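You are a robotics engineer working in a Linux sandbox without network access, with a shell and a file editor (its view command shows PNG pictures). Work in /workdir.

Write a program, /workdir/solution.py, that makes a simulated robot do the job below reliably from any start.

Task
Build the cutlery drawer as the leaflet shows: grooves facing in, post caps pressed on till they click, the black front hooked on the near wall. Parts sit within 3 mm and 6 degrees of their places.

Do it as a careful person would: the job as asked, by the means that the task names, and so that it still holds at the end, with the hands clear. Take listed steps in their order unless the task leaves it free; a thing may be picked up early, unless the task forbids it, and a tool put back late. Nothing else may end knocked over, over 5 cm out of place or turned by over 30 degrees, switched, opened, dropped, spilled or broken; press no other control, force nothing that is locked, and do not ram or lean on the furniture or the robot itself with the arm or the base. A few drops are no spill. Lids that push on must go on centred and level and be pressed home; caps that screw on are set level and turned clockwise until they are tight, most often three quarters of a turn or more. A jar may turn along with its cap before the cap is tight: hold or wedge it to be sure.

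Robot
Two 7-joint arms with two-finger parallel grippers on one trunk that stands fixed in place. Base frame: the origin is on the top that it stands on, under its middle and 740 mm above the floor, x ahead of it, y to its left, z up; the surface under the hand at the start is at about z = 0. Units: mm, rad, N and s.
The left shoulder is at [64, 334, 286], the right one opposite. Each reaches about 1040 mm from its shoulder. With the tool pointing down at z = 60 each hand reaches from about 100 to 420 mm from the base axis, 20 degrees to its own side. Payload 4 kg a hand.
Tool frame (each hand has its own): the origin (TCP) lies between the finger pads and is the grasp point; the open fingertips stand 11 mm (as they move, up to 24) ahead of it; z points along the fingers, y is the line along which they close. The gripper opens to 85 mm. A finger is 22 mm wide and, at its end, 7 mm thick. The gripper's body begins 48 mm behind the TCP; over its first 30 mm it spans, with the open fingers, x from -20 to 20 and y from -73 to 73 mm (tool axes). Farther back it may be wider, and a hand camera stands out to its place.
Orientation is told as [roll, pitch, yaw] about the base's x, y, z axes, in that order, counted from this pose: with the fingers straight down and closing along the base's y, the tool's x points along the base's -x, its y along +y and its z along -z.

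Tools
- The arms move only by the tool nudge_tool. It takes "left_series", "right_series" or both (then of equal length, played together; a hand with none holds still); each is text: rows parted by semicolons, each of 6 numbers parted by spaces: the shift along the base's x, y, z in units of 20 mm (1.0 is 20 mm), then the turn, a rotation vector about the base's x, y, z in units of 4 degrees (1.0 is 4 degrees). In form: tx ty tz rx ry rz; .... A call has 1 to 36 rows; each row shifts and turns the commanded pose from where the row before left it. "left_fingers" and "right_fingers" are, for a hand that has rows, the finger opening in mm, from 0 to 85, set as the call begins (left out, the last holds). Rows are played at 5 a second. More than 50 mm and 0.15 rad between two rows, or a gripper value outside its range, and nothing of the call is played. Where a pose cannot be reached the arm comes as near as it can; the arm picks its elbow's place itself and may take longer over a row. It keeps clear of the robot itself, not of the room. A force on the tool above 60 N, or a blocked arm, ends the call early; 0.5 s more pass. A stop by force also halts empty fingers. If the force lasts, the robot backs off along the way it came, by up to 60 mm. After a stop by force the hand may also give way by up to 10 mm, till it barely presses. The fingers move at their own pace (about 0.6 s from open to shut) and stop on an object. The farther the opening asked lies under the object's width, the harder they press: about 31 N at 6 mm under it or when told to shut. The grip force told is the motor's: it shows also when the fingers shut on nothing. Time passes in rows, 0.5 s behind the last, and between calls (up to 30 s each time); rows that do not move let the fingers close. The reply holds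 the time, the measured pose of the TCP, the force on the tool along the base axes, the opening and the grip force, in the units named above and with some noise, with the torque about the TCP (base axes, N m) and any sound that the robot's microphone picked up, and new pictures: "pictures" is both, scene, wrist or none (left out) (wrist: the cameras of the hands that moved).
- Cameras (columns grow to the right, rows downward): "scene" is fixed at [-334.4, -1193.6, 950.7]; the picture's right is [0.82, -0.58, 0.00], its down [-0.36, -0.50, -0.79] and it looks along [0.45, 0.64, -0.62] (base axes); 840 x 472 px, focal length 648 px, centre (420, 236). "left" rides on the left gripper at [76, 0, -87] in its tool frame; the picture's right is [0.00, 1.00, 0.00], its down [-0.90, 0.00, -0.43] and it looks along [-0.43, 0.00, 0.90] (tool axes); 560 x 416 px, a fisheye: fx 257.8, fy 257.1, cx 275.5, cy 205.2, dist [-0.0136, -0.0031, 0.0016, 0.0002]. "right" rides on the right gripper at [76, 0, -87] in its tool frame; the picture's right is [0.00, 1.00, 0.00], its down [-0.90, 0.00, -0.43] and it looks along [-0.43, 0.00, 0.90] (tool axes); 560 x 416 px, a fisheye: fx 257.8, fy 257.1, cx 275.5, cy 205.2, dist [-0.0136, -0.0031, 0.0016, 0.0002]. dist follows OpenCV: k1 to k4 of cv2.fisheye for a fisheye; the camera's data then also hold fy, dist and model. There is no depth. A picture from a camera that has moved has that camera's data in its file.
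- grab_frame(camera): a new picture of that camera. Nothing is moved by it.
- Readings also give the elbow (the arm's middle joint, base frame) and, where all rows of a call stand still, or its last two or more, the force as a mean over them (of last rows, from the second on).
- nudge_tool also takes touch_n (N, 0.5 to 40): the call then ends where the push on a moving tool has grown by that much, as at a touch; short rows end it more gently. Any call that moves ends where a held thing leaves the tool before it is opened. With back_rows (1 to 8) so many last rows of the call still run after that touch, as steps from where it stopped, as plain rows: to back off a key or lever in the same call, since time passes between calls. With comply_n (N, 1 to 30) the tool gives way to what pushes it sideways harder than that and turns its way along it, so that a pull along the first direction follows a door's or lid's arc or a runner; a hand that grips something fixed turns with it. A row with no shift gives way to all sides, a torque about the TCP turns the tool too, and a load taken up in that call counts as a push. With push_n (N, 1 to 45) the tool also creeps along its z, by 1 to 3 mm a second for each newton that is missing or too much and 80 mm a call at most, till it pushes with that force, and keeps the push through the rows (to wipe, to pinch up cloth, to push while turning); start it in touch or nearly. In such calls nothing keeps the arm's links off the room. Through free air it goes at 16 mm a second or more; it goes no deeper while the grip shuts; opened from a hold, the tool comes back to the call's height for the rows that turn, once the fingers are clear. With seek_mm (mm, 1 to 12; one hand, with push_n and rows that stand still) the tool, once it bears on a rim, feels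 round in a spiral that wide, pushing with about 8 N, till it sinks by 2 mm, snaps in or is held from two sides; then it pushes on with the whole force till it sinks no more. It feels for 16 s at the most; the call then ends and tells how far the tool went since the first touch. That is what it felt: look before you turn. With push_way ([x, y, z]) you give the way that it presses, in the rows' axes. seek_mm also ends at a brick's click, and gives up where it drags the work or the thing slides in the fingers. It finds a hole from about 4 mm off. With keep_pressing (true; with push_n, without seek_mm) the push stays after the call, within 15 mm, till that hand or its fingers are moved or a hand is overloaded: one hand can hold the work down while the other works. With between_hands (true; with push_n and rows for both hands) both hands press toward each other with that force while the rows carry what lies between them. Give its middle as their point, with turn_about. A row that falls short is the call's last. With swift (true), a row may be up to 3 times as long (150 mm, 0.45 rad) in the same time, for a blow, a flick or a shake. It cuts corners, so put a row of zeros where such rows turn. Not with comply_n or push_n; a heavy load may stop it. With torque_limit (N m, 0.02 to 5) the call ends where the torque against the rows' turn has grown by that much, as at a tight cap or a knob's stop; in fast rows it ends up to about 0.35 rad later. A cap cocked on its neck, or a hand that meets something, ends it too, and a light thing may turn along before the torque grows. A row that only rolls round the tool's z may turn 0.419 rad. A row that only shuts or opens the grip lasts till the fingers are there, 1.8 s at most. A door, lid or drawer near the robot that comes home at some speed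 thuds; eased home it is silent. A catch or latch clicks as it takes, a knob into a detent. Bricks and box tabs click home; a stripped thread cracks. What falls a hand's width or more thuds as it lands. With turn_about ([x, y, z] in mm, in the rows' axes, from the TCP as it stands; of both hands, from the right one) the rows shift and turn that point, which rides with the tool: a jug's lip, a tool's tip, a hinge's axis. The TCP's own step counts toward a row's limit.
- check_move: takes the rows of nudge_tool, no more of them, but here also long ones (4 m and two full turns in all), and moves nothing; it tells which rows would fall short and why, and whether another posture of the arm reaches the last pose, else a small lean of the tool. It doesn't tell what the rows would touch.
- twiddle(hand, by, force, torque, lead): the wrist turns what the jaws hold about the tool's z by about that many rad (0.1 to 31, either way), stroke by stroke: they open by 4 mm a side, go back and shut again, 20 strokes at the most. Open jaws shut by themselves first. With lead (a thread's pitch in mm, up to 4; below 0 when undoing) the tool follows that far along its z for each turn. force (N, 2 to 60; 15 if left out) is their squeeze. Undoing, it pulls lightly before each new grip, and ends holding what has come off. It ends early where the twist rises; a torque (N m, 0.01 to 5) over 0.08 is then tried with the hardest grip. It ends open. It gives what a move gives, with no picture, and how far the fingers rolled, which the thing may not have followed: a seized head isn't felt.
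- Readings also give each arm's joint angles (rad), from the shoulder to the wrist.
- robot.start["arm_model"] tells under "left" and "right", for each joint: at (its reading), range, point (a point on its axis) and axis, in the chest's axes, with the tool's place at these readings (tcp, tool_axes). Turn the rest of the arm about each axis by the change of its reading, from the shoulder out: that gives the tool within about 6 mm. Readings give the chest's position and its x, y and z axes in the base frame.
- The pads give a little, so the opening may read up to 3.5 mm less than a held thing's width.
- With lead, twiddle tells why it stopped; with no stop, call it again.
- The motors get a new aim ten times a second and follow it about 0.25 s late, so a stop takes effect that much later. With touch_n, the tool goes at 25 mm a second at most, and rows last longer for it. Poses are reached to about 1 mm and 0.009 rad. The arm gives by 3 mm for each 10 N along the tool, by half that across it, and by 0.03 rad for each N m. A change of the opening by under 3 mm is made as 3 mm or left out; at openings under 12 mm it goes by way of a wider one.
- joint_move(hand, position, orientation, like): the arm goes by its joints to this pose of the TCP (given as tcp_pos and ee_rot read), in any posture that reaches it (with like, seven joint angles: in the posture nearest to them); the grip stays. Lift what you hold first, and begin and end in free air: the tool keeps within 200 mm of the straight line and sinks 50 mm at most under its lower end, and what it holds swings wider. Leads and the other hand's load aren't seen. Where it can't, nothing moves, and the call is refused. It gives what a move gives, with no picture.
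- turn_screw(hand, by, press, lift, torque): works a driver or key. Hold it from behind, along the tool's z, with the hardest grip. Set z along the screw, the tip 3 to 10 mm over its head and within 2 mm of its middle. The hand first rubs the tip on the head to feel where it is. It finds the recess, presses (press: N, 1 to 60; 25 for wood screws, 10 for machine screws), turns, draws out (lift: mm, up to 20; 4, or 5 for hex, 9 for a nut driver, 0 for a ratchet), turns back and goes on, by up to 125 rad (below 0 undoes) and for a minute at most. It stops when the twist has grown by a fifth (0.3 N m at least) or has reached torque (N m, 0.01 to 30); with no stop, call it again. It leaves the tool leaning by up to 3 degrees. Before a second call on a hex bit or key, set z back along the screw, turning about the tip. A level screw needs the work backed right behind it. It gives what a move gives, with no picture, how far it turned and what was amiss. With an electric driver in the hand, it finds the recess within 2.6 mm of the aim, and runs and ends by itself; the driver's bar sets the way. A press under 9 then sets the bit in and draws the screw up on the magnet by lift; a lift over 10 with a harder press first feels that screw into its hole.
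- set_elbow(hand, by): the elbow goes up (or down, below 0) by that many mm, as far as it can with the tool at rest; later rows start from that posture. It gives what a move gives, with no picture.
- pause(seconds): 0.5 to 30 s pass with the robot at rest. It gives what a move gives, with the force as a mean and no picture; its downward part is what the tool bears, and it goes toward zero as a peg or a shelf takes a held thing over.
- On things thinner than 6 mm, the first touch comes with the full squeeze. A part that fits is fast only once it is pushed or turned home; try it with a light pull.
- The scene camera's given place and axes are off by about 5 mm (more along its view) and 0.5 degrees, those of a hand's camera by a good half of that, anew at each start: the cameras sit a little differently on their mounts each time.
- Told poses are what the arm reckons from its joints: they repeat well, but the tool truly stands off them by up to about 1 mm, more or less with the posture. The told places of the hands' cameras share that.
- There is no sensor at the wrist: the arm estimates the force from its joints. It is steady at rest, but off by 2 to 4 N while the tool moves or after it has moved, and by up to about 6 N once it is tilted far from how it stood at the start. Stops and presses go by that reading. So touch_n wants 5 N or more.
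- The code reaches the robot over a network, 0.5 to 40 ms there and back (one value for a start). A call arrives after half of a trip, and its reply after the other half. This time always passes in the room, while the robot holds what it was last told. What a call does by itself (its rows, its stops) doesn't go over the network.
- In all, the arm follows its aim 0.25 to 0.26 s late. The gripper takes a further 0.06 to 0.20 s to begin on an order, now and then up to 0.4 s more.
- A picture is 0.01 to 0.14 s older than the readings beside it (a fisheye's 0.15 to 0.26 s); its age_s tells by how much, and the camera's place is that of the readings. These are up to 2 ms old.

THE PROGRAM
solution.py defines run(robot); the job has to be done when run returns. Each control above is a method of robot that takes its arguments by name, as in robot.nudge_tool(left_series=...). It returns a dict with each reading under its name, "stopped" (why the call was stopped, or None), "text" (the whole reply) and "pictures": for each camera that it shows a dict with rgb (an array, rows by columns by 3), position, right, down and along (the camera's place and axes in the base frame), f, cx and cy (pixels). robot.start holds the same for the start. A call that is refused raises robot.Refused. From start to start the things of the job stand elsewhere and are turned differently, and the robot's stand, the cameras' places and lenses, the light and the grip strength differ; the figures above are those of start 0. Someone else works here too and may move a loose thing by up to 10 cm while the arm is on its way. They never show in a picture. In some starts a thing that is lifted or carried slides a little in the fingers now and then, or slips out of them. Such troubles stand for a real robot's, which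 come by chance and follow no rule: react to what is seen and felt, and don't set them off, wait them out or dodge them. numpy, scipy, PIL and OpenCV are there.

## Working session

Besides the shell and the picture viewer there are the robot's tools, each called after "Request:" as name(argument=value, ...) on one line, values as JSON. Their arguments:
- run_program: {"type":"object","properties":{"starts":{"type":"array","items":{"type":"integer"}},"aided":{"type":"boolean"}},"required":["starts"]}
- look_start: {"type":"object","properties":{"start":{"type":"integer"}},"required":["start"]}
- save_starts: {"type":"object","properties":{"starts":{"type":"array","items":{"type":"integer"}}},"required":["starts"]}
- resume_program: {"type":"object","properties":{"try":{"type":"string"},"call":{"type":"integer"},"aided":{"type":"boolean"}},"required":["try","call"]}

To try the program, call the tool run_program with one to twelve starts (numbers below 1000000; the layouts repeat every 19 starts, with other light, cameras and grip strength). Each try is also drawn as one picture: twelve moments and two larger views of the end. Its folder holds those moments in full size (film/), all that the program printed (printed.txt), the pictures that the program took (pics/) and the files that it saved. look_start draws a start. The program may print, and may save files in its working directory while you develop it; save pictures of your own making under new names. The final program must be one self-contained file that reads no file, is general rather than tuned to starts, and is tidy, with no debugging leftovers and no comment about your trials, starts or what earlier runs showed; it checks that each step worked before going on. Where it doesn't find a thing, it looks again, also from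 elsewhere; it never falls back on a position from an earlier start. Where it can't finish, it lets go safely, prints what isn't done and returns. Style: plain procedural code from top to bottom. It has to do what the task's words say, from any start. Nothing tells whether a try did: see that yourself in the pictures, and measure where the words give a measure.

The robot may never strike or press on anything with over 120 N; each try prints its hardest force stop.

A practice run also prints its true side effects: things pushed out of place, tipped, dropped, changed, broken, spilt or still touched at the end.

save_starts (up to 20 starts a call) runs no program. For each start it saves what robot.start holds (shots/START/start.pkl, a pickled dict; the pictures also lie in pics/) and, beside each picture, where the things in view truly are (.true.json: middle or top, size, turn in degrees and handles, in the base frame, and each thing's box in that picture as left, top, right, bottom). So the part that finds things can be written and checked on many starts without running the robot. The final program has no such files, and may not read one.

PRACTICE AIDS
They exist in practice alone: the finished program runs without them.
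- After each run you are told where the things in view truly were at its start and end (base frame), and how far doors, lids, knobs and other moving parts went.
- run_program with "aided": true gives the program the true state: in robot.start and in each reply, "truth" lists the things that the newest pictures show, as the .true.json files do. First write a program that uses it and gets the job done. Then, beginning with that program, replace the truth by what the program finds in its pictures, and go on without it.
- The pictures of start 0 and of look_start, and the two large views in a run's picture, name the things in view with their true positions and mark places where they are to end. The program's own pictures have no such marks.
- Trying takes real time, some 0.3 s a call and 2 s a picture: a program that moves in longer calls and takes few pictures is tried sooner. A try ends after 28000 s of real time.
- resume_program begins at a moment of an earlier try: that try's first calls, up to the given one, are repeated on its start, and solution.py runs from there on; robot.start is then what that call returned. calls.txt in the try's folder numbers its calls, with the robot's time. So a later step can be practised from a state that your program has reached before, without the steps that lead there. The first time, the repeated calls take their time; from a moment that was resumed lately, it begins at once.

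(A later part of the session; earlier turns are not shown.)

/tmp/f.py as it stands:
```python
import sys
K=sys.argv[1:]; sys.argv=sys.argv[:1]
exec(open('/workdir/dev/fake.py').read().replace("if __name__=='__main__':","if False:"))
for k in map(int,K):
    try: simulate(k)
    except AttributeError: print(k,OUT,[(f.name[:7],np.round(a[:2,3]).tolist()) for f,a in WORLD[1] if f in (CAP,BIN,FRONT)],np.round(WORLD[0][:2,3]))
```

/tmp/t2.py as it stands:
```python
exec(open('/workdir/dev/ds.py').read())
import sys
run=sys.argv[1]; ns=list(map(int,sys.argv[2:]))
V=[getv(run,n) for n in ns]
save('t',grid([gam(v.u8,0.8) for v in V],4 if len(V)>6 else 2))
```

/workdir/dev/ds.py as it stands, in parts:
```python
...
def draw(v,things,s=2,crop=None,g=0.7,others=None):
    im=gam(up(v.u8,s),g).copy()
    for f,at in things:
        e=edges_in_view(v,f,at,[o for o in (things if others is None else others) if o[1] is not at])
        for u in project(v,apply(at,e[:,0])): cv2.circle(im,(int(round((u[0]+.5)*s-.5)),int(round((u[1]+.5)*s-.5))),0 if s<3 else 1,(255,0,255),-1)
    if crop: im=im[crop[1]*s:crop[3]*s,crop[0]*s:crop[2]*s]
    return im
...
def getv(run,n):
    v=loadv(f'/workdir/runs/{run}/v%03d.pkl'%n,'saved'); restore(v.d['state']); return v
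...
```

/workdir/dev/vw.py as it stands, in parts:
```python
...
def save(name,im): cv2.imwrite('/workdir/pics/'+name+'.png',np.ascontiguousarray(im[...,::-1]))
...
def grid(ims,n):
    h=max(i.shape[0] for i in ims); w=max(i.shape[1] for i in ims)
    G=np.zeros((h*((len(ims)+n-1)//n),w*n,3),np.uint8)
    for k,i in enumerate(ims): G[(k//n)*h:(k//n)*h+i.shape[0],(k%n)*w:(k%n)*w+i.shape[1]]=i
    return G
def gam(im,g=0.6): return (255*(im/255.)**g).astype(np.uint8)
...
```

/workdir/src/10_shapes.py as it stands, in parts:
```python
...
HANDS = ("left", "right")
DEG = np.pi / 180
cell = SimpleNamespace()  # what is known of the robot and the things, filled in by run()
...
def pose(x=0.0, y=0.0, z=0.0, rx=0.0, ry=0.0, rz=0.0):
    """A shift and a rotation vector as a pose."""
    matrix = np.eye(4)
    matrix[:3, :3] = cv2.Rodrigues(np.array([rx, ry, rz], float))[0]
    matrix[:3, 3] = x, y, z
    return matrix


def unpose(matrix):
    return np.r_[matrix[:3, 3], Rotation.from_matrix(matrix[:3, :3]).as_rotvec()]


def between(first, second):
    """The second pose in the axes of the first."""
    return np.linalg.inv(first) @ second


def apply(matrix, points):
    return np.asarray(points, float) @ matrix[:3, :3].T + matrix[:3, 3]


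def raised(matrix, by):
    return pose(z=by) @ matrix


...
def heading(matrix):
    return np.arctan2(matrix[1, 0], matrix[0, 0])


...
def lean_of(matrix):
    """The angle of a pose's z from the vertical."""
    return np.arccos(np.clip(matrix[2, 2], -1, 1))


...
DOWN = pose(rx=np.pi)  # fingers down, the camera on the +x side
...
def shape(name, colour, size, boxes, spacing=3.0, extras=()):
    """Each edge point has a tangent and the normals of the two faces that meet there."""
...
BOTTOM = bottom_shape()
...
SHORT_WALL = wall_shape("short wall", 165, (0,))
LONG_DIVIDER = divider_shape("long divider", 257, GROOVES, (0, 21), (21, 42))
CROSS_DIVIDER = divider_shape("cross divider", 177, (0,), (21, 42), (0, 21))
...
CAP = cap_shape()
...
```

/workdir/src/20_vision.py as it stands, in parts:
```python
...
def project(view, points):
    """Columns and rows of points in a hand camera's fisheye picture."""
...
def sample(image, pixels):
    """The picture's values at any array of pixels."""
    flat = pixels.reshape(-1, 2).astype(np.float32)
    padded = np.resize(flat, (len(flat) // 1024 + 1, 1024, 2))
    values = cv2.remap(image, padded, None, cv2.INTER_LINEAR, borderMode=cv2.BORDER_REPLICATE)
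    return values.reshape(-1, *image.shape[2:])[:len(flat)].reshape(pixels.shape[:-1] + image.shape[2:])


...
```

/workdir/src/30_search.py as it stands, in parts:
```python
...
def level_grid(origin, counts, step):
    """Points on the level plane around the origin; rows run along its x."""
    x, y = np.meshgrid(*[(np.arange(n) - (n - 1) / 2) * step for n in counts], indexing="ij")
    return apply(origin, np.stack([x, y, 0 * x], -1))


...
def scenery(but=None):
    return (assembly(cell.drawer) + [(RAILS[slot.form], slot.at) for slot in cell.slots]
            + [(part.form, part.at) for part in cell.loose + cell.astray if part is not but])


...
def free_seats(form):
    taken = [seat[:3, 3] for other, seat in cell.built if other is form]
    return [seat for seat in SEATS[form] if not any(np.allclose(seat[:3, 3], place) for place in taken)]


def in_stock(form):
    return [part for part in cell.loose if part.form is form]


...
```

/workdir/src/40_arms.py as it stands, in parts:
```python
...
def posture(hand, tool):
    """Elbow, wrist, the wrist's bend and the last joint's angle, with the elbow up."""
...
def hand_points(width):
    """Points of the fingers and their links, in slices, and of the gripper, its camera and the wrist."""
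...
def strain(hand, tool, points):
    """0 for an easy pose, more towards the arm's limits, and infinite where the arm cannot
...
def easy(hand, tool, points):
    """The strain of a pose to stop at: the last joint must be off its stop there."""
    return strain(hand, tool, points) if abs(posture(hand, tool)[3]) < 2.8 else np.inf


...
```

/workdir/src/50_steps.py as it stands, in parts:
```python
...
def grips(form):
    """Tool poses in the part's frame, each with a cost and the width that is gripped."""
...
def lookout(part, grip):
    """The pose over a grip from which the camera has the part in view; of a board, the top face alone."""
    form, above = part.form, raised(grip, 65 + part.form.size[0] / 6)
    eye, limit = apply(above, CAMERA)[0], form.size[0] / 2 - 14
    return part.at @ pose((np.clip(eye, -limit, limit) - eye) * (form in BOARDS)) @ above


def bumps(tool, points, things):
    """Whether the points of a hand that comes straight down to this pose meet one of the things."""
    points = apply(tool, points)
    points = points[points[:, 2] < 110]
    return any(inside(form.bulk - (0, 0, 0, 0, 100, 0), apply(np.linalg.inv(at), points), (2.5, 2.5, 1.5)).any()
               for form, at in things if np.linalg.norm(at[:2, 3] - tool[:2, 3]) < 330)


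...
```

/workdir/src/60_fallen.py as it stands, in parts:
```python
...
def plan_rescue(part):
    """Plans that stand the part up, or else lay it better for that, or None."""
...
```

```bash
cd /workdir; export OMP_NUM_THREADS=1; cat >> /tmp/f.py <<'EOF'
import collections
part=in_stock(CAP)[0]; print(np.round(part.at[:3,3]),[np.round((cell.drawer@s)[:3,3]) for s in free_seats(CAP)],cell.shoulder)
def why(hand,tool,points):
    elbow, wrist, bend, twist = posture(hand, tool); span = np.linalg.norm(wrist - cell.shoulder[hand])
    if not 252<span<727: return 'span'
    if not .25<bend<1.9: return 'bend'
    if abs(twist)>2.8: return 'twist'
    P=apply(tool,points)
    for other, shoulder in cell.shoulder.items():
        room = np.where(P[:, 2] < 120, 54, 66 if other == hand else 80)
        if (np.linalg.norm(P[:, :2] - shoulder[:2], axis=1) < room).any(): return 'base'+other[0]
    if np.linalg.norm(np.linspace(elbow, wrist, 6)[:, :2], axis=1).min()<100: return 'mast'
    return None if np.isfinite(strain(hand,tool,points)) else 'other'
for hand in HANDS:
    C=collections.Counter(); pts=hand_points(40)
    for cost,grip,w in grips(CAP):
        take=part.at@grip
        r=[why(hand,t,pts) for t in [raised(take,u) for u in (0,25,85)]+[lookout(part,grip)]]
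        r=next(('%s%d'%(x,i) for i,x in enumerate(r) if x),None) or ('bump' if bumps(take,pts,scenery()) else 'ok')
        if r=='ok':
            r='ok put:'+str(any(all(np.isfinite(easy(hand,raised(cell.drawer@s@pose(rz=k*np.pi/6)@grip,u),pts)) for u in(0,25,85)) and not bumps(cell.drawer@s@pose(rz=k*np.pi/6)@grip,pts,scenery(part)) for s in free_seats(CAP) for k in range(12)))+' tilt %d'%round(lean_of(take@DOWN)/DEG)
        C[r]+=1
    print(hand,dict(C))
EOF
python /tmp/f.py 16 | cut -c1-600 | tail -3; grep -h "pre post cap" runs/0*_start16/log.txt runs/0*_start54/log.txt | cut -c1-150; python /tmp/t2.py 018_start54 3 13 14 15
```

```text
16 ['l0', 'l0', 'l0', 'l0', 'l0', 'l9', 'l9', 'l9', 'l0', 'r0', 'r0', 'r9', 'r9', '!!no post cap was found that a hand can take to its place'] [('bin', [465.0, -97.0]), ('bin', [448.0, -201.0]), ('post ca', [172.0, 246.0]), ('post ca', [167.0, 183.0]), ('post ca', [198.0, 130.0]), ('post ca', [257.0, 29.0]), ('front', [258.0, 495.0])] [390. 170.]
# pre post cap left [196.16 130.08   0.     0.     0.    -0.  ] [  1.47   1.47 -27.74   0.03  -0.08   0.78] 24.0
# pre post cap right [ 467.48 -351.41    0.      0.      0.     -0.  ] [  0.     0.   -26.87   0.    -0.     0.79] 24.0
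# pre post cap right [ 472.81 -214.87    0.      0.      0.     -0.  ] [  0.     0.   -26.87   0.    -0.     1.05] 24.0Traceback (most recent call last):
  File "/tmp/f.py", line 8, in <module>
    part=in_stock(CAP)[0]; print(np.round(part.at[:3,3]),[np.round((cell.drawer@s)[:3,3]) for s in free_seats(CAP)],cell.shoulder)
         ~~~~~~~~~~~~~^^^
IndexError: list index out of range
```

View /workdir/pics/t.png

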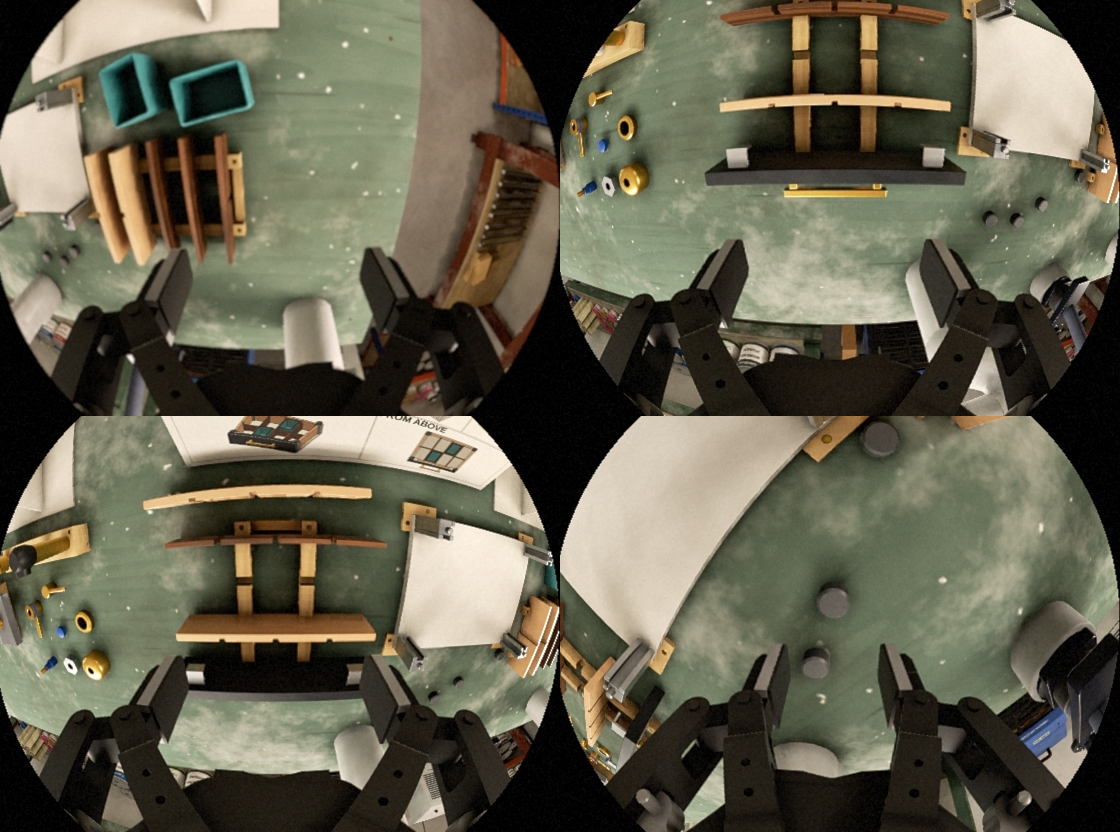

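```bash
cd /workdir; export OMP_NUM_THREADS=1; sed -i 's/^part=in_stock(CAP)\[0\];/cell.loose=[Part(f,a) for f,a in WORLD[1] if f is FRONT or (f is CAP and abs(a[1,3]-246)<3)]; part=in_stock(CAP)[0];/' /tmp/f.py; python /tmp/f.py 16 | cut -c1-600 | tail -3
```

```text
[172. 246.   0.] [array([480., 300.,  72.])] {'left': array([ 59.9, 330.2, 285.9]), 'right': array([  59.9, -329.8,  285.9])}
left {'span0': 276, 'bump': 25, 'twist0': 42, 'mast0': 3, 'ok put:True tilt 32': 4, 'ok put:True tilt 40': 4, 'ok put:True tilt 47': 3, 'ok put:True tilt 24': 3}
right {'ok put:False tilt 0': 6, 'ok put:False tilt 5': 7, 'basel0': 165, 'ok put:False tilt 9': 8, 'ok put:True tilt 16': 12, 'bump': 22, 'span0': 42, 'basel1': 4, 'bend2': 2, 'mast0': 11, 'ok put:True tilt 24': 13, 'twist0': 29, 'bend0': 12, 'ok put:True tilt 32': 9, 'ok put:True tilt 40': 11, 'ok put:True tilt 47': 7}
```

```bash
cd /workdir; export OMP_NUM_THREADS=1; sed -i 's/abs(a\[1,3\]-246)<3/abs(a[1,3]-29)<3/' /tmp/f.py; cat >> /tmp/f.py <<'EOF'
print('drawer frame',np.round(between(cell.drawer,part.at)[:3,3]), heading(cell.drawer))
for k,(f,a) in enumerate(scenery()):
    if f is not CAP and np.linalg.norm(a[:2,3]-part.at[:2,3])<200: print(f.name,np.round(between(cell.drawer,a)[:3,3]),sum(bumps(part.at@g,hand_points(40),[(f,a)]) for c,g,w in grips(CAP)))
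EOF
python /tmp/f.py 16 | cut -c1-600 | tail -12
```

```text
drawer frame [-133. -141.    0.] 0.0
drawer bottom [0. 0. 0.] 280
long wall [-90.   0.  12.] 176
short wall [   0. -130.   12.] 144
long divider [ 0.  0. 12.] 8
cross divider [  0. -64.  12.] 13
cross divider [ 0.  0. 12.] 4
bin [-44.  32.  12.] 4
rails [ -80. -200.    4.] 222
rails [ -80. -244.    4.] 4
rails [ -80. -288.    4.] 2
rails [ -80. -332.    4.] 0
```

```bash
cd /workdir; export OMP_NUM_THREADS=1; cat >> /tmp/f.py <<'EOF'
cell.loose.remove(part); t0=time.process_time()
R=plan_rescue(part); print('rescue',R and [(p.hand,p.width,np.round(unpose(between(DOWN,p.grip)),2),np.round(p.target[:3,3])) for p in R],time.process_time()-t0)
EOF
python /tmp/f.py 16 | cut -c1-600 | tail -1; cat > /tmp/t4.py <<'EOF'
exec(open('/workdir/dev/ds.py').read())
getv('018_start54',19); sc=scenery(); out=[]
for n in (15,16,18,19):
    v=getv('018_start54',n)
    th=[(f,a) for f,a in sc if f.name=='rails']+[(shape('j','',(1,1,1),BOTTOM.bulk[-8:],6),cell.drawer)]
    th=[(shape('r','',f.size,f.boxes,4),a) for f,a in th]
    out.append(draw(v,th,1))
save('t',grid(out,2))
EOF
python /tmp/t4.py
```

```text
rescue None 9.578402506999993
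```

View /workdir/pics/t.png

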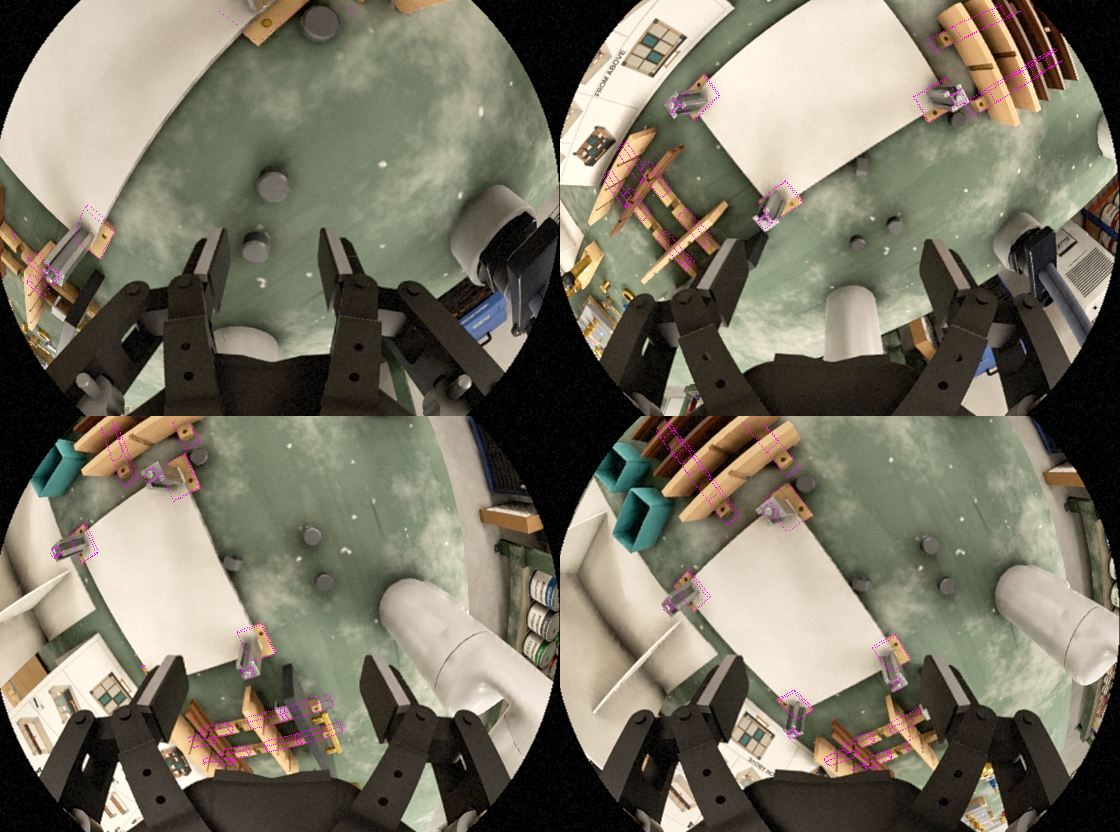

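```bash
cd /workdir; cat > /tmp/t5.py <<'EOF'
exec(open('/workdir/dev/ds.py').read())
getv('018_start54',19); D=cell.drawer; out=[]; W=dict(cell.mount)
print([np.round(between(D,p.at)[:3,3]) for p in cell.loose if p.form in (CAP,SHORT_WALL)])
for n,z in ((18,7),(18,14),(19,14),(16,14)):
    v=getv('018_start54',n)
    P=level_grid(D@pose(-120,-150,z),(480,480),0.25)
    im=np.uint8(gam(np.uint8(sample(v.rgb,project(v,P))),0.6)).copy()
    for k in range(0,480,40):
        cv2.line(im,(k,0),(k,8),(255,255,0)); cv2.putText(im,str(-210+k//4),(k,18),0,.3,(255,255,0)); cv2.line(im,(0,k),(8,k),(255,255,0)); cv2.putText(im,str(-180+k//4),(10,k+4),0,.3,(255,255,0))
    im[::40,::4]=(0,255,255); im[::4,::40]=(0,255,255)
    out.append(im)
save('t',grid(out,2))
EOF
python /tmp/t5.py
```

```text
[array([-223.,   13.,    0.]), array([ -79., -244.,    4.]), array([ -80., -201.,    4.]), array([-218.,   76.,    0.]), array([-131., -139.,    0.])]
```

View /workdir/pics/t.png

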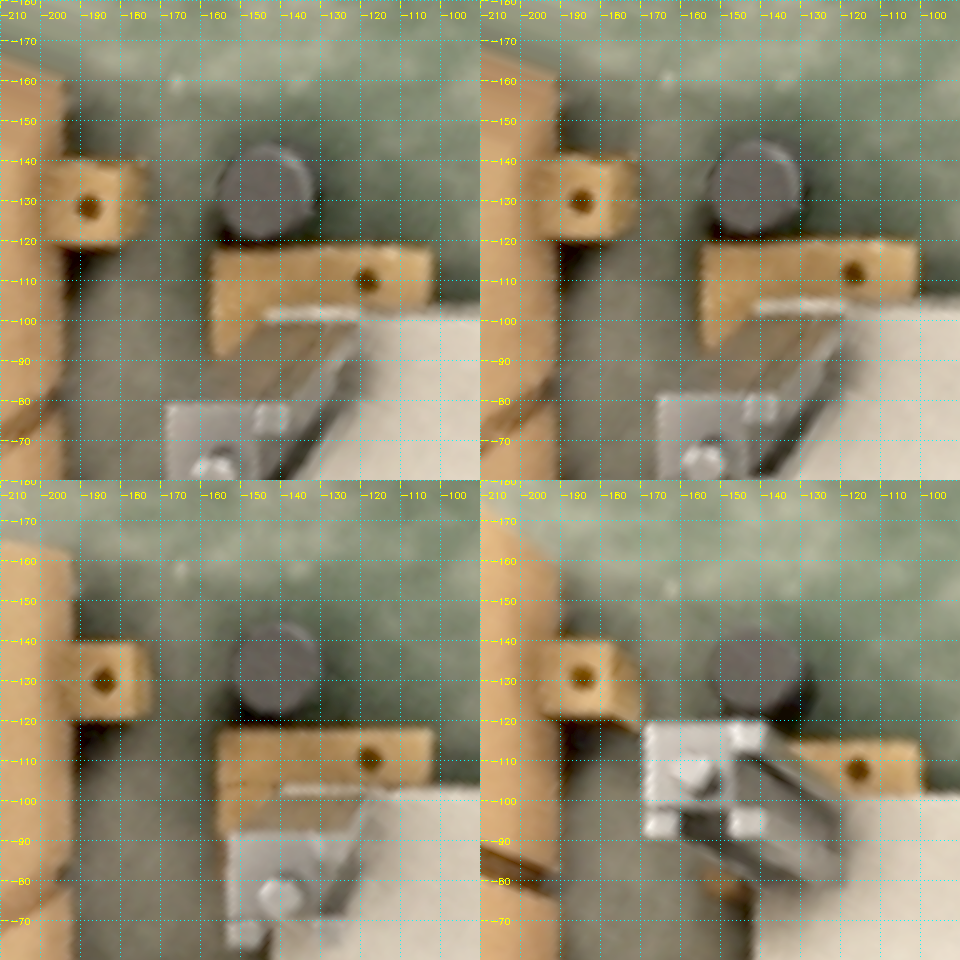

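```bash
cd /workdir; cat > /tmp/t5.py <<'EOF'
exec(open('/workdir/dev/ds.py').read())
out=[]
for run,n,k in (('018_start55',35,LONG_DIVIDER),('018_start57',52,CROSS_DIVIDER)):
    v=getv(run,n); S=[s for s in cell.slots if (s.form.size[0]>200)==(k.size[0]>200)]; ref=[s for s in S if s.form is k][0].at
    print([(s.form.name,np.round(between(ref,s.at)[:2,3]).tolist()) for s in S])
    mid=np.mean([between(ref,s.at)[1,3] for s in S])
    P=level_grid(ref@pose(0,round(mid,-1),10),(320,600),0.5)
    im=np.uint8(gam(np.uint8(sample(v.rgb,project(v,P))),0.6)).copy()
    for j in range(0,600,40): cv2.putText(im,str(int(round(mid,-1))-150+j//2),(j,18),0,.3,(255,255,0))
    for j in range(0,320,40): cv2.putText(im,str(-80+j//2),(2,j+4),0,.3,(255,255,0))
    im[::40,::4]=(0,255,255); im[::4,::40]=(0,255,255)
    out.append(im)
save('t',grid(out,2))
EOF
python /tmp/t5.py
```

```text
[('long wall', [-0.0, 110.0]), ('long wall', [-0.0, 55.0]), ('front', [-1.0, 185.0]), ('long divider', [0.0, 0.0])]
[('cross divider', [0.0, 0.0]), ('cross divider', [-0.0, -44.0]), ('short wall', [0.0, 88.0]), ('cross divider', [-0.0, 44.0]), ('short wall', [0.0, 132.0])]
```

View /workdir/pics/t.png

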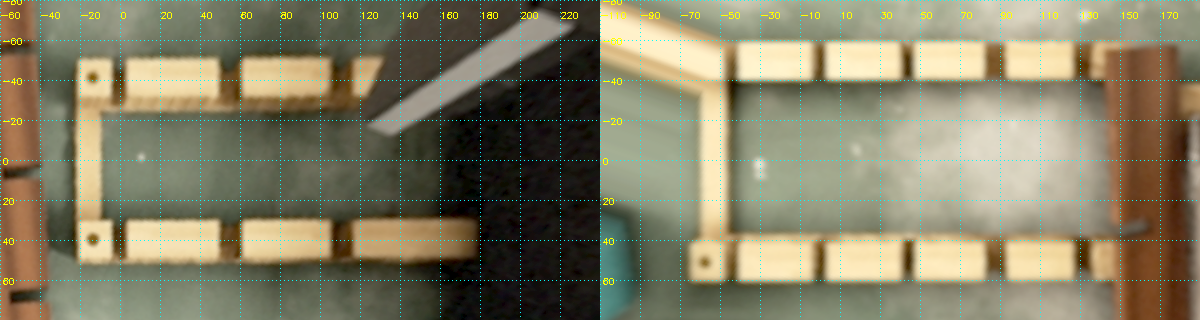

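```bash
cd /workdir; ls; wc -l src/*.py; cat mk.sh; cat src/10_shapes.py
```

```text
__pycache__
dev
log.txt
mk.sh
pics
runs
shots
solution.py
src
src_012
src_014
src_015
src_016
start0
tab.py
  229 src/10_shapes.py
  173 src/20_vision.py
  175 src/30_search.py
  282 src/40_arms.py
  531 src/50_steps.py
  469 src/60_fallen.py
   75 src/70_run.py
 1934 total
#!/bin/bash
cd /workdir; cat src/[1-9]*.py dev/rec.py "$@" > solution.py; python -m pyflakes solution.py 2>/dev/null || python -m py_compile solution.py
"""Builds the cutlery drawer in the leaflet's order.

Each part is found with the hand cameras, measured again from close by, gripped,
measured in the fingers, eased into its place and then checked there.
Units are mm, rad and N. Poses are 4 x 4 matrices in the robot's base frame.
"""
import itertools
from contextlib import suppress
from dataclasses import dataclass, replace
from functools import cache
from types import SimpleNamespace

import cv2
import numpy as np
from scipy.ndimage import gaussian_filter1d, minimum_filter1d
from scipy.optimize import linear_sum_assignment
from scipy.spatial import cKDTree
from scipy.spatial.transform import Rotation

HANDS = ("left", "right")
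DEG = np.pi / 180
cell = SimpleNamespace()  # what is known of the robot and the things, filled in by run()


class Trouble(Exception):
    """A step did not work out."""


class Lost(Trouble):
    """A part is not where it was thought to be."""


# ---------------------------------------------------------------- poses

def pose(x=0.0, y=0.0, z=0.0, rx=0.0, ry=0.0, rz=0.0):
    """A shift and a rotation vector as a pose."""
    matrix = np.eye(4)
    matrix[:3, :3] = cv2.Rodrigues(np.array([rx, ry, rz], float))[0]
    matrix[:3, 3] = x, y, z
    return matrix


def unpose(matrix):
    return np.r_[matrix[:3, 3], Rotation.from_matrix(matrix[:3, :3]).as_rotvec()]


def between(first, second):
    """The second pose in the axes of the first."""
    return np.linalg.inv(first) @ second


def apply(matrix, points):
    return np.asarray(points, float) @ matrix[:3, :3].T + matrix[:3, 3]


def raised(matrix, by):
    return pose(z=by) @ matrix


def backed(tool, by):
    return tool @ pose(z=-by)


def at_height(matrix, z):
    return raised(matrix, z - matrix[2, 3])


def heading(matrix):
    return np.arctan2(matrix[1, 0], matrix[0, 0])


def wrap(angle):
    return (angle + np.pi) % (2 * np.pi) - np.pi


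def lean_of(matrix):
    """The angle of a pose's z from the vertical."""
    return np.arccos(np.clip(matrix[2, 2], -1, 1))


def unit(vectors):
    return vectors / (np.linalg.norm(vectors, axis=-1, keepdims=True) + 1e-12)


DOWN = pose(rx=np.pi)  # fingers down, the camera on the +x side
HALF_TURN = pose(rz=np.pi)


# ---------------------------------------------------------------- shapes
# A shape is a set of boxes (x0, x1, y0, y1, z0, z1) with points along its edges. A part's
# x runs along it, its grooves or hooks face +y and its origin is the middle of its foot.

@dataclass(eq=False)
class Shape:
    name: str
    colour: str
    size: np.ndarray
    boxes: np.ndarray
    edges: np.ndarray
    bulk: np.ndarray  # its boxes and what else of it a hand has to keep clear of
    cuts: tuple = ()


@dataclass(eq=False)
class Part:
    form: Shape
    at: np.ndarray
    score: float = 0.0


def inside(boxes, points, margin=0.0):
    points = points[:, None]
    return ((points > boxes[:, 0::2] - margin) & (points < boxes[:, 1::2] + margin)).all(2).any(1)


def hull_of(boxes):
    return np.c_[boxes[:, 0::2].min(0), boxes[:, 1::2].max(0)].reshape(1, 6)


def shape(name, colour, size, boxes, spacing=3.0, extras=()):
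    """Each edge point has a tangent and the normals of the two faces that meet there."""
    boxes, axes, rows = np.array(boxes, float), np.eye(3), []
    for box, along in itertools.product(boxes, range(3)):
        a, b = (along + 1) % 3, (along + 2) % 3
        start, end = box[2 * along:2 * along + 2]
        count = max(3, int((end - start) / spacing))
        for side_a, side_b in itertools.product((0, 1), repeat=2):
            corner = axes[a] * box[2 * a + side_a] + axes[b] * box[2 * b + side_b]
            for t in np.linspace(start, end, count + 2)[1:-1]:
                rows.append([corner + axes[along] * t, axes[along],
                             axes[a] * (2 * side_a - 1), axes[b] * (2 * side_b - 1)])
    rows = np.array(rows)
    point, first, second = rows[:, 0], 0.2 * rows[:, 2], 0.2 * rows[:, 3]
    covered = inside(boxes, point + first - second) | inside(boxes, point - first + second)
    return Shape(name, colour, np.array(size, float), boxes, rows[~covered], np.vstack([boxes, *extras]))


def spans(length, cuts):
    """The stretches of a board that its 7 mm cuts leave."""
    ends = [-length / 2] + [c + side for c in cuts for side in (-3.5, 3.5)] + [length / 2]
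    return list(zip(ends[0::2], ends[1::2]))


def wall_shape(name, length, grooves):
    boxes = [(-length / 2, length / 2, -5, 1, 0, 60)]
    boxes += [(a, b, 1, 5, 0, 60) for a, b in spans(length, grooves)]
    wall = shape(name, "pale", (length, 10, 60), boxes)
    wall.cuts = grooves
    return wall


def divider_shape(name, length, notches, whole, notched):
    boxes = [(-length / 2, length / 2, -3, 3, *whole)]
    boxes += [(a, b, -3, 3, *notched) for a, b in spans(length, notches)]
    return shape(name, "brown", (length, 6, 42), boxes)


def rails_shape(form):
    """The stretch of a rack's two rails in which a part of this form stands."""
    gauge, reach = 40 if form.size[0] > 200 else 50, 22 + 1.5 * form.size[1]
    return shape("rails", "pale", (2 * gauge + 20, 2 * reach, RAIL - RACK),
                 [(x - 10, x + 10, -reach, reach, -RACK, RAIL - RACK) for x in (-gauge, gauge)], 20.0)


def bin_shape():
    boxes = [(-39.5, 39.5, y, y + 3, 0, 56) for y in (-27.5, 24.5)]
    boxes += [(x, x + 3, -24.5, 24.5, 0, 56) for x in (-39.5, 36.5)]
    tub = shape("bin", "teal", (79, 55, 56), boxes + [(-36.5, 36.5, -24.5, 24.5, 0, 2)], 2.0)
    points = tub.edges[:, 0]
    tub.edges = tub.edges[(np.abs(points[:, :2]) < (33, 21)).any(1) & (points[:, 2] > 50)]  # all but its rim is rounded
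    return tub


def ring(centre, radius, up):
    """Edge points round the top (up = 1) or the foot (up = -1) of a cylinder."""
    angles = np.linspace(0, 2 * np.pi, int(3.3 * radius), endpoint=False)
    out = np.c_[np.cos(angles), np.sin(angles), 0 * angles]
    return np.array([[centre + radius * o, (-o[1], o[0], 0), o, (0, 0, up)] for o in out])


def cap_shape():
    cap = shape("post cap", "grey", (24, 24, 15), [(-8.4, 8.4, -8.4, 8.4, 0, 15)],
                extras=[(-12, 12, -6, 6, 0, 15), (-6, 6, -12, 12, 0, 15)])
    cap.edges = np.vstack([ring((0, 0, 15), 10.6, 1), ring((0, 0, 0), 11.8, -1)])
    return cap


def at_corners(boxes):
    """Boxes given about a post, outward, at all four posts."""
    return [(*sorted(x + np.sign(x) * np.array(box[:2])), *sorted(y + np.sign(y) * np.array(box[2:4])), *box[4:])
            for (x, y), box in itertools.product(POSTS, boxes)]


def bottom_shape():
    post = [(-6, 12, -6, 12), (-12, -5.8, -12, -5.8), (5.8, 12, -12, -6), (-12, -6, 5.8, 12)]
    boxes = [(-102, 102, -142, 142, 4, FLOOR)] + at_corners([(*piece, FLOOR, RIM) for piece in post])
    pegs_and_jig = at_corners([(-6, 6, -6, 6, RIM, RIM + 8), (-13, 26, -26, 28, 0, 7)])
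    bottom = shape("drawer bottom", "white", (204, 284, FLOOR), boxes, 4.0, pegs_and_jig)
    pegs = [ring((x, y, RIM + 8), 4, 1) for x, y in POSTS]
    bottom.edges = np.vstack([bottom.edges[bottom.edges[:, 0, 2] >= FLOOR], *pegs])
    return bottom


RACK, RAIL, FLOOR, RIM = 4.0, 14.0, 12.0, 72.0  # heights of the racks' slots and rails, the drawer's floor and posts
WORKPLACE = np.array([(-320, 100, -560, 480, -10, 300)])  # this job's part of the bench, in the drawer's frame
GROOVES = (-64, 0, 64)
POSTS = [(90, 130), (90, -130), (-90, 130), (-90, -130)]
BOTTOM = bottom_shape()
LONG_WALL = wall_shape("long wall", 245, GROOVES)
SHORT_WALL = wall_shape("short wall", 165, (0,))
LONG_DIVIDER = divider_shape("long divider", 257, GROOVES, (0, 21), (21, 42))
CROSS_DIVIDER = divider_shape("cross divider", 177, (0,), (21, 42), (0, 21))
BIN = bin_shape()
CAP = cap_shape()
FRONT = shape("front", "black", (284, 16, 80), [
    (-142, 142, -8, 8, 0, 80),
    (-117, -93, 8, 30, 65, 68), (-117, -93, 27, 30, 51, 65),
    (93, 117, 8, 30, 65, 68), (93, 117, 27, 30, 51, 65)], extras=[(-65, 65, -35, -8, 35, 45)])
BOARDS = [LONG_WALL, SHORT_WALL, LONG_DIVIDER, CROSS_DIVIDER]
FORMS = BOARDS + [BIN, CAP, FRONT]
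RAILS = {form: rails_shape(form) for form in BOARDS + [FRONT]}
SEATS = {  # the leaflet's steps in order, in the drawer's frame
    LONG_WALL: [pose(90, 0, FLOOR, rz=np.pi / 2), pose(-90, 0, FLOOR, rz=-np.pi / 2)],
    SHORT_WALL: [pose(0, 130, FLOOR, rz=np.pi), pose(0, -130, FLOOR)],
    LONG_DIVIDER: [pose(0, 0, FLOOR, rz=np.pi / 2)],
    CROSS_DIVIDER: [pose(0, y, FLOOR) for y in GROOVES],
    BIN: [pose(-44, 32, FLOOR), pose(44, -32, FLOOR)],
    CAP: [pose(x, y, RIM) for x, y in POSTS],
    FRONT: [pose(-111, 0, 7, rz=-np.pi / 2)]}
```

```bash
cd /workdir; cat src/20_vision.py
```

```text
# ---------------------------------------------------------------- cameras

def project(view, points):
    """Columns and rows of points in a hand camera's fisheye picture."""
    local = (points - view.camera[:3, 3]) @ view.camera[:3, :3]
    off_axis = np.hypot(local[..., 0], local[..., 1])
    angle = np.arctan2(off_axis, local[..., 2])
    scale = angle * np.polyval(view.bend, angle ** 2) / np.maximum(off_axis, 1e-9)
    return local[..., :2] * scale[..., None] * view.focal + view.centre


def sample(image, pixels):
    """The picture's values at any array of pixels."""
    flat = pixels.reshape(-1, 2).astype(np.float32)
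    padded = np.resize(flat, (len(flat) // 1024 + 1, 1024, 2))
    values = cv2.remap(image, padded, None, cv2.INTER_LINEAR, borderMode=cv2.BORDER_REPLICATE)
    return values.reshape(-1, *image.shape[2:])[:len(flat)].reshape(pixels.shape[:-1] + image.shape[2:])


def finger_lead(width):
    """How far the fingertips stand ahead of the TCP at this opening."""
    return np.sqrt(57.0 ** 2 - (width / 2 - 5) ** 2) - 32.7


def hand_outline(width):
    """Boxes in the tool's frame that hide things from its camera."""
    boxes, lead, half = [(-22, 22, -42, 42, -200, -56)], finger_lead(width), width / 2
    for side in (-1, 1):
        boxes.append((-12.5, 12.5, *sorted(side * (half + np.array([-0.3, 12]))), -30, lead + 2))
        boxes.append((-21, 21, *sorted(side * (half + np.array([-0.6, 14]))), -45, lead - 41))
        boxes.append((-21, 21, *sorted(side * np.array([min(half, 5 + half / 2) - 0.6, half + 14])), -110, -38))
        boxes.append((-10, 10, *sorted(side * np.array([half + 10, 90])), -110, lead - 47))
    return np.array(boxes, float)


def make_view(hand, picture, tool, width):
    told = np.eye(4)
    told[:3] = np.array([picture[key] for key in ("right", "down", "along", "position")]).T
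    rgb = np.asarray(picture["rgb"], np.float32)
    return SimpleNamespace(
        hand=hand, rgb=rgb, maps={}, told=told, camera=told @ cell.mount[hand], tool=tool,
        outline=hand_outline(width), focal=np.array([picture["f"], picture["fy"]]),
        centre=np.array([picture["cx"], picture["cy"]]), bend=np.r_[picture["dist"][::-1], 1.0])


TINTS = {  # warmth, greenness and lightness, as logarithms against the white plate: mean, spread
    "pale": ((0.42, 0.06, 0.0), (0.22, 0.09, 0.35)),
    "brown": ((0.70, -0.045, -0.97), (0.25, 0.10, 0.47)),
    "black": ((-0.06, -0.01, -1.45), (0.26, 0.07, 0.55)),
    "grey": ((-0.04, -0.012, -0.87), (0.14, 0.05, 0.60)),
    "teal": ((-0.59, 0.27, -0.55), (0.27, 0.14, 0.65)),
    "shaded pale": ((0.68, 0.05, -0.8), (0.25, 0.10, 0.9)),
    "shaded brown": ((1.05, -0.03, -1.6), (0.35, 0.13, 0.6)),
    "deep brown": ((0.62, -0.10, -2.5), (0.30, 0.08, 0.3)),
    "dark": ((0.05, -0.01, -1.8), (0.30, 0.09, 0.75)),
    "shaded teal": ((-0.74, 0.32, -1.2), (0.26, 0.15, 1.2)),
    "deep teal": ((-0.34, 0.15, -2.55), (0.17, 0.10, 0.35)),
    "white": ((0.02, 0.01, -0.07), (0.13, 0.05, 0.40))}


def likeness(view, colour):
    """How much each pixel has this colour, 0 to 1."""
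    if colour not in view.maps:
        red, green, blue = cv2.split(np.log(cv2.GaussianBlur(view.rgb, (0, 0), 0.7) / cell.white[view.hand] + 0.05))
        mean, spread = TINTS[colour]
        tints = np.dstack([red - blue, green - (red + blue) / 2, green])
        view.maps[colour] = np.exp(-0.5 * (((tints - mean) / spread) ** 2).sum(2)).astype(np.float32)
    return view.maps[colour]


def crossed(boxes, frame, eye, points):
    """Whether the line from each point to the eye passes through one of the boxes."""
    back = np.linalg.inv(frame)
    start = apply(back, points)[:, None]
    ray = apply(back, eye) - start + 1e-9
    hit = np.ones(len(points), bool)
    for group in (hull_of(boxes), boxes):
        first, second = ((group[:, k::2] - start[hit]) / ray[hit] for k in (0, 1))
        enter = np.maximum(np.minimum(first, second).max(2), 0)
        leave = np.minimum(np.maximum(first, second).min(2), 1)
        hit[hit] = (enter < leave).any(1)
    return hit


def visible(view, points, things=()):
    """Whether points are in the picture, hidden neither by the hand nor by things (shape, pose)."""
    pixels = project(view, points)
    size = np.array(view.rgb.shape[1::-1])
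    shown = ((pixels > 5) & (pixels < size - 6)).all(1)
    shown &= np.linalg.norm(pixels - size / 2, axis=1) < size[0] / 2 - 12
    for boxes, frame in [(view.outline, view.tool)] + [(s.boxes, at) for s, at in things]:
        shown[shown] = ~crossed(boxes, frame, view.camera[:3, 3], points[shown])
    return shown


# ---------------------------------------------------------------- fitting a shape's edges

def edges_in_view(view, form, at, others):
    """The edge points that this view should show."""
    edges = form.edges
    eye = apply(np.linalg.inv(at), view.camera[:3, 3])
    facing = np.einsum("nkj,nj->nk", edges[:, 2:], unit(eye - edges[:, 0]))
    edges = edges[(facing.max(1) > 0.15) & ((facing.min(1) < 0) | (form.colour != "teal"))]
    clear = edges[:, 0] + 0.3 * (edges[:, 2] + edges[:, 3])
    return edges[visible(view, apply(at, clear), [(form, at)] + list(others))]


def colour_steps(colours):
    """For rows of colours a quarter pixel apart: the strength of the step at each, plain and against the grain."""
    slope = 4 * np.linalg.norm(gaussian_filter1d(colours, 2.5, axis=1, order=1), axis=2)
    return slope, slope / (3.0 + 0.03 * gaussian_filter1d(colours.mean(2), 8, axis=1))


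def edge_profiles(view, form, at, edges, reach):
    """The steps across each edge point, from the inside out. A bin stands out by its lack of red."""
    pixels = project(view, apply(at, edges[:, 0]))
    along = unit(project(view, apply(at, edges[:, 0] + edges[:, 1])) - pixels)
    outward = project(view, apply(at, edges[:, 0] + (edges[:, 2] + edges[:, 3]) * (1, 1, 0))) - pixels
    across = along @ np.array([[0, 1], [-1, 0]])
    across *= np.where((across * outward).sum(1) < 0, -1, 1)[:, None]
    steps = np.arange(-4 * reach - 8, 4 * reach + 9) / 4
    grid = pixels[:, None] + steps[:, None] * across[:, None]
    colours = np.mean([sample(view.rgb, grid + k * along[:, None]) for k in (-1.5, -0.5, 0.5, 1.5)], 0)
    if form.colour == "teal":
        slope = contrast = np.maximum(gaussian_filter1d(colours / cell.white[view.hand] @ (200, 0, -200), 3, order=1), 0)
    else:
        slope, contrast = colour_steps(colours)
    return pixels, across, slope[:, 8:-8], contrast[:, 8:-8]


def find_edges(view, form, at, edges, reach):
    """Where the picture has a step near each edge point, its direction and how sure that is."""
    pixels, across, slope, contrast = edge_profiles(view, form, at, edges, reach)
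    steps = np.linspace(-reach, reach, slope.shape[1])
    peaks = (slope[:, 1:-1] >= slope[:, :-2]) & (slope[:, 1:-1] > slope[:, 2:])
    merit = peaks * (np.sqrt(contrast) * np.exp(-0.5 * (steps / reach) ** 2))[:, 1:-1]
    rows, best = np.arange(len(edges)), merit.argmax(1) + 1
    before, peak, after = (slope[rows, best + k] for k in (-1, 0, 1))
    nudge = np.clip((before - after) / (2 * (before - 2 * peak + after) - 1e-9), -1, 1) / 4
    sure = np.clip(contrast[rows, best] - 0.6, 0, 1) * peaks.any(1)
    return pixels + across * (steps[best] + nudge)[:, None], across, sure


def settle(arrange, guess, spread, reaches):
    """Moves the unknowns till the edges of the (view, shape, pose, others) that arrange gives
    for them lie on the pictures' edges. Spread says how far each may be from its guess.
    Returns them, and each edge point with whether it was found."""
    guess, spread = np.array(guess, float), np.array(spread, float)
    values, free = guess.copy(), np.flatnonzero(spread)
    for reach in reaches:
        marks = []
        for view, form, at, others in arrange(values):
            edges = edges_in_view(view, form, at, others)
            marks.append((edges, *find_edges(view, form, at, edges, reach)))
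        sure = np.concatenate([mark[3] for mark in marks])

        def misses(trial):
            return np.concatenate([((project(view, apply(at, edges[:, 0])) - found) * across).sum(1)
                                   for (view, _, at, _), (edges, found, across, _) in zip(arrange(trial), marks)])

        miss = misses(values)
        slopes = np.array([(misses(values + 0.01 * spread * np.eye(len(values))[k]) - miss) / 0.01 for k in free]).T
        step = np.zeros(len(free))
        for scale in np.geomspace(reach, reach / 5, 8):
            weight = 2 * sure / (1 + ((miss + slopes @ step) / scale) ** 2) ** 2
            weighted = slopes.T * weight
            step = -np.linalg.solve(weighted @ slopes + np.eye(len(free)),
                                    weighted @ miss + (values - guess)[free] / spread[free])
        values[free] += step * spread[free]
    found = (np.abs(misses(values)) < reach / 1.5) & (sure > 0.2)
    return values, np.concatenate([mark[0] for mark in marks]), found
```

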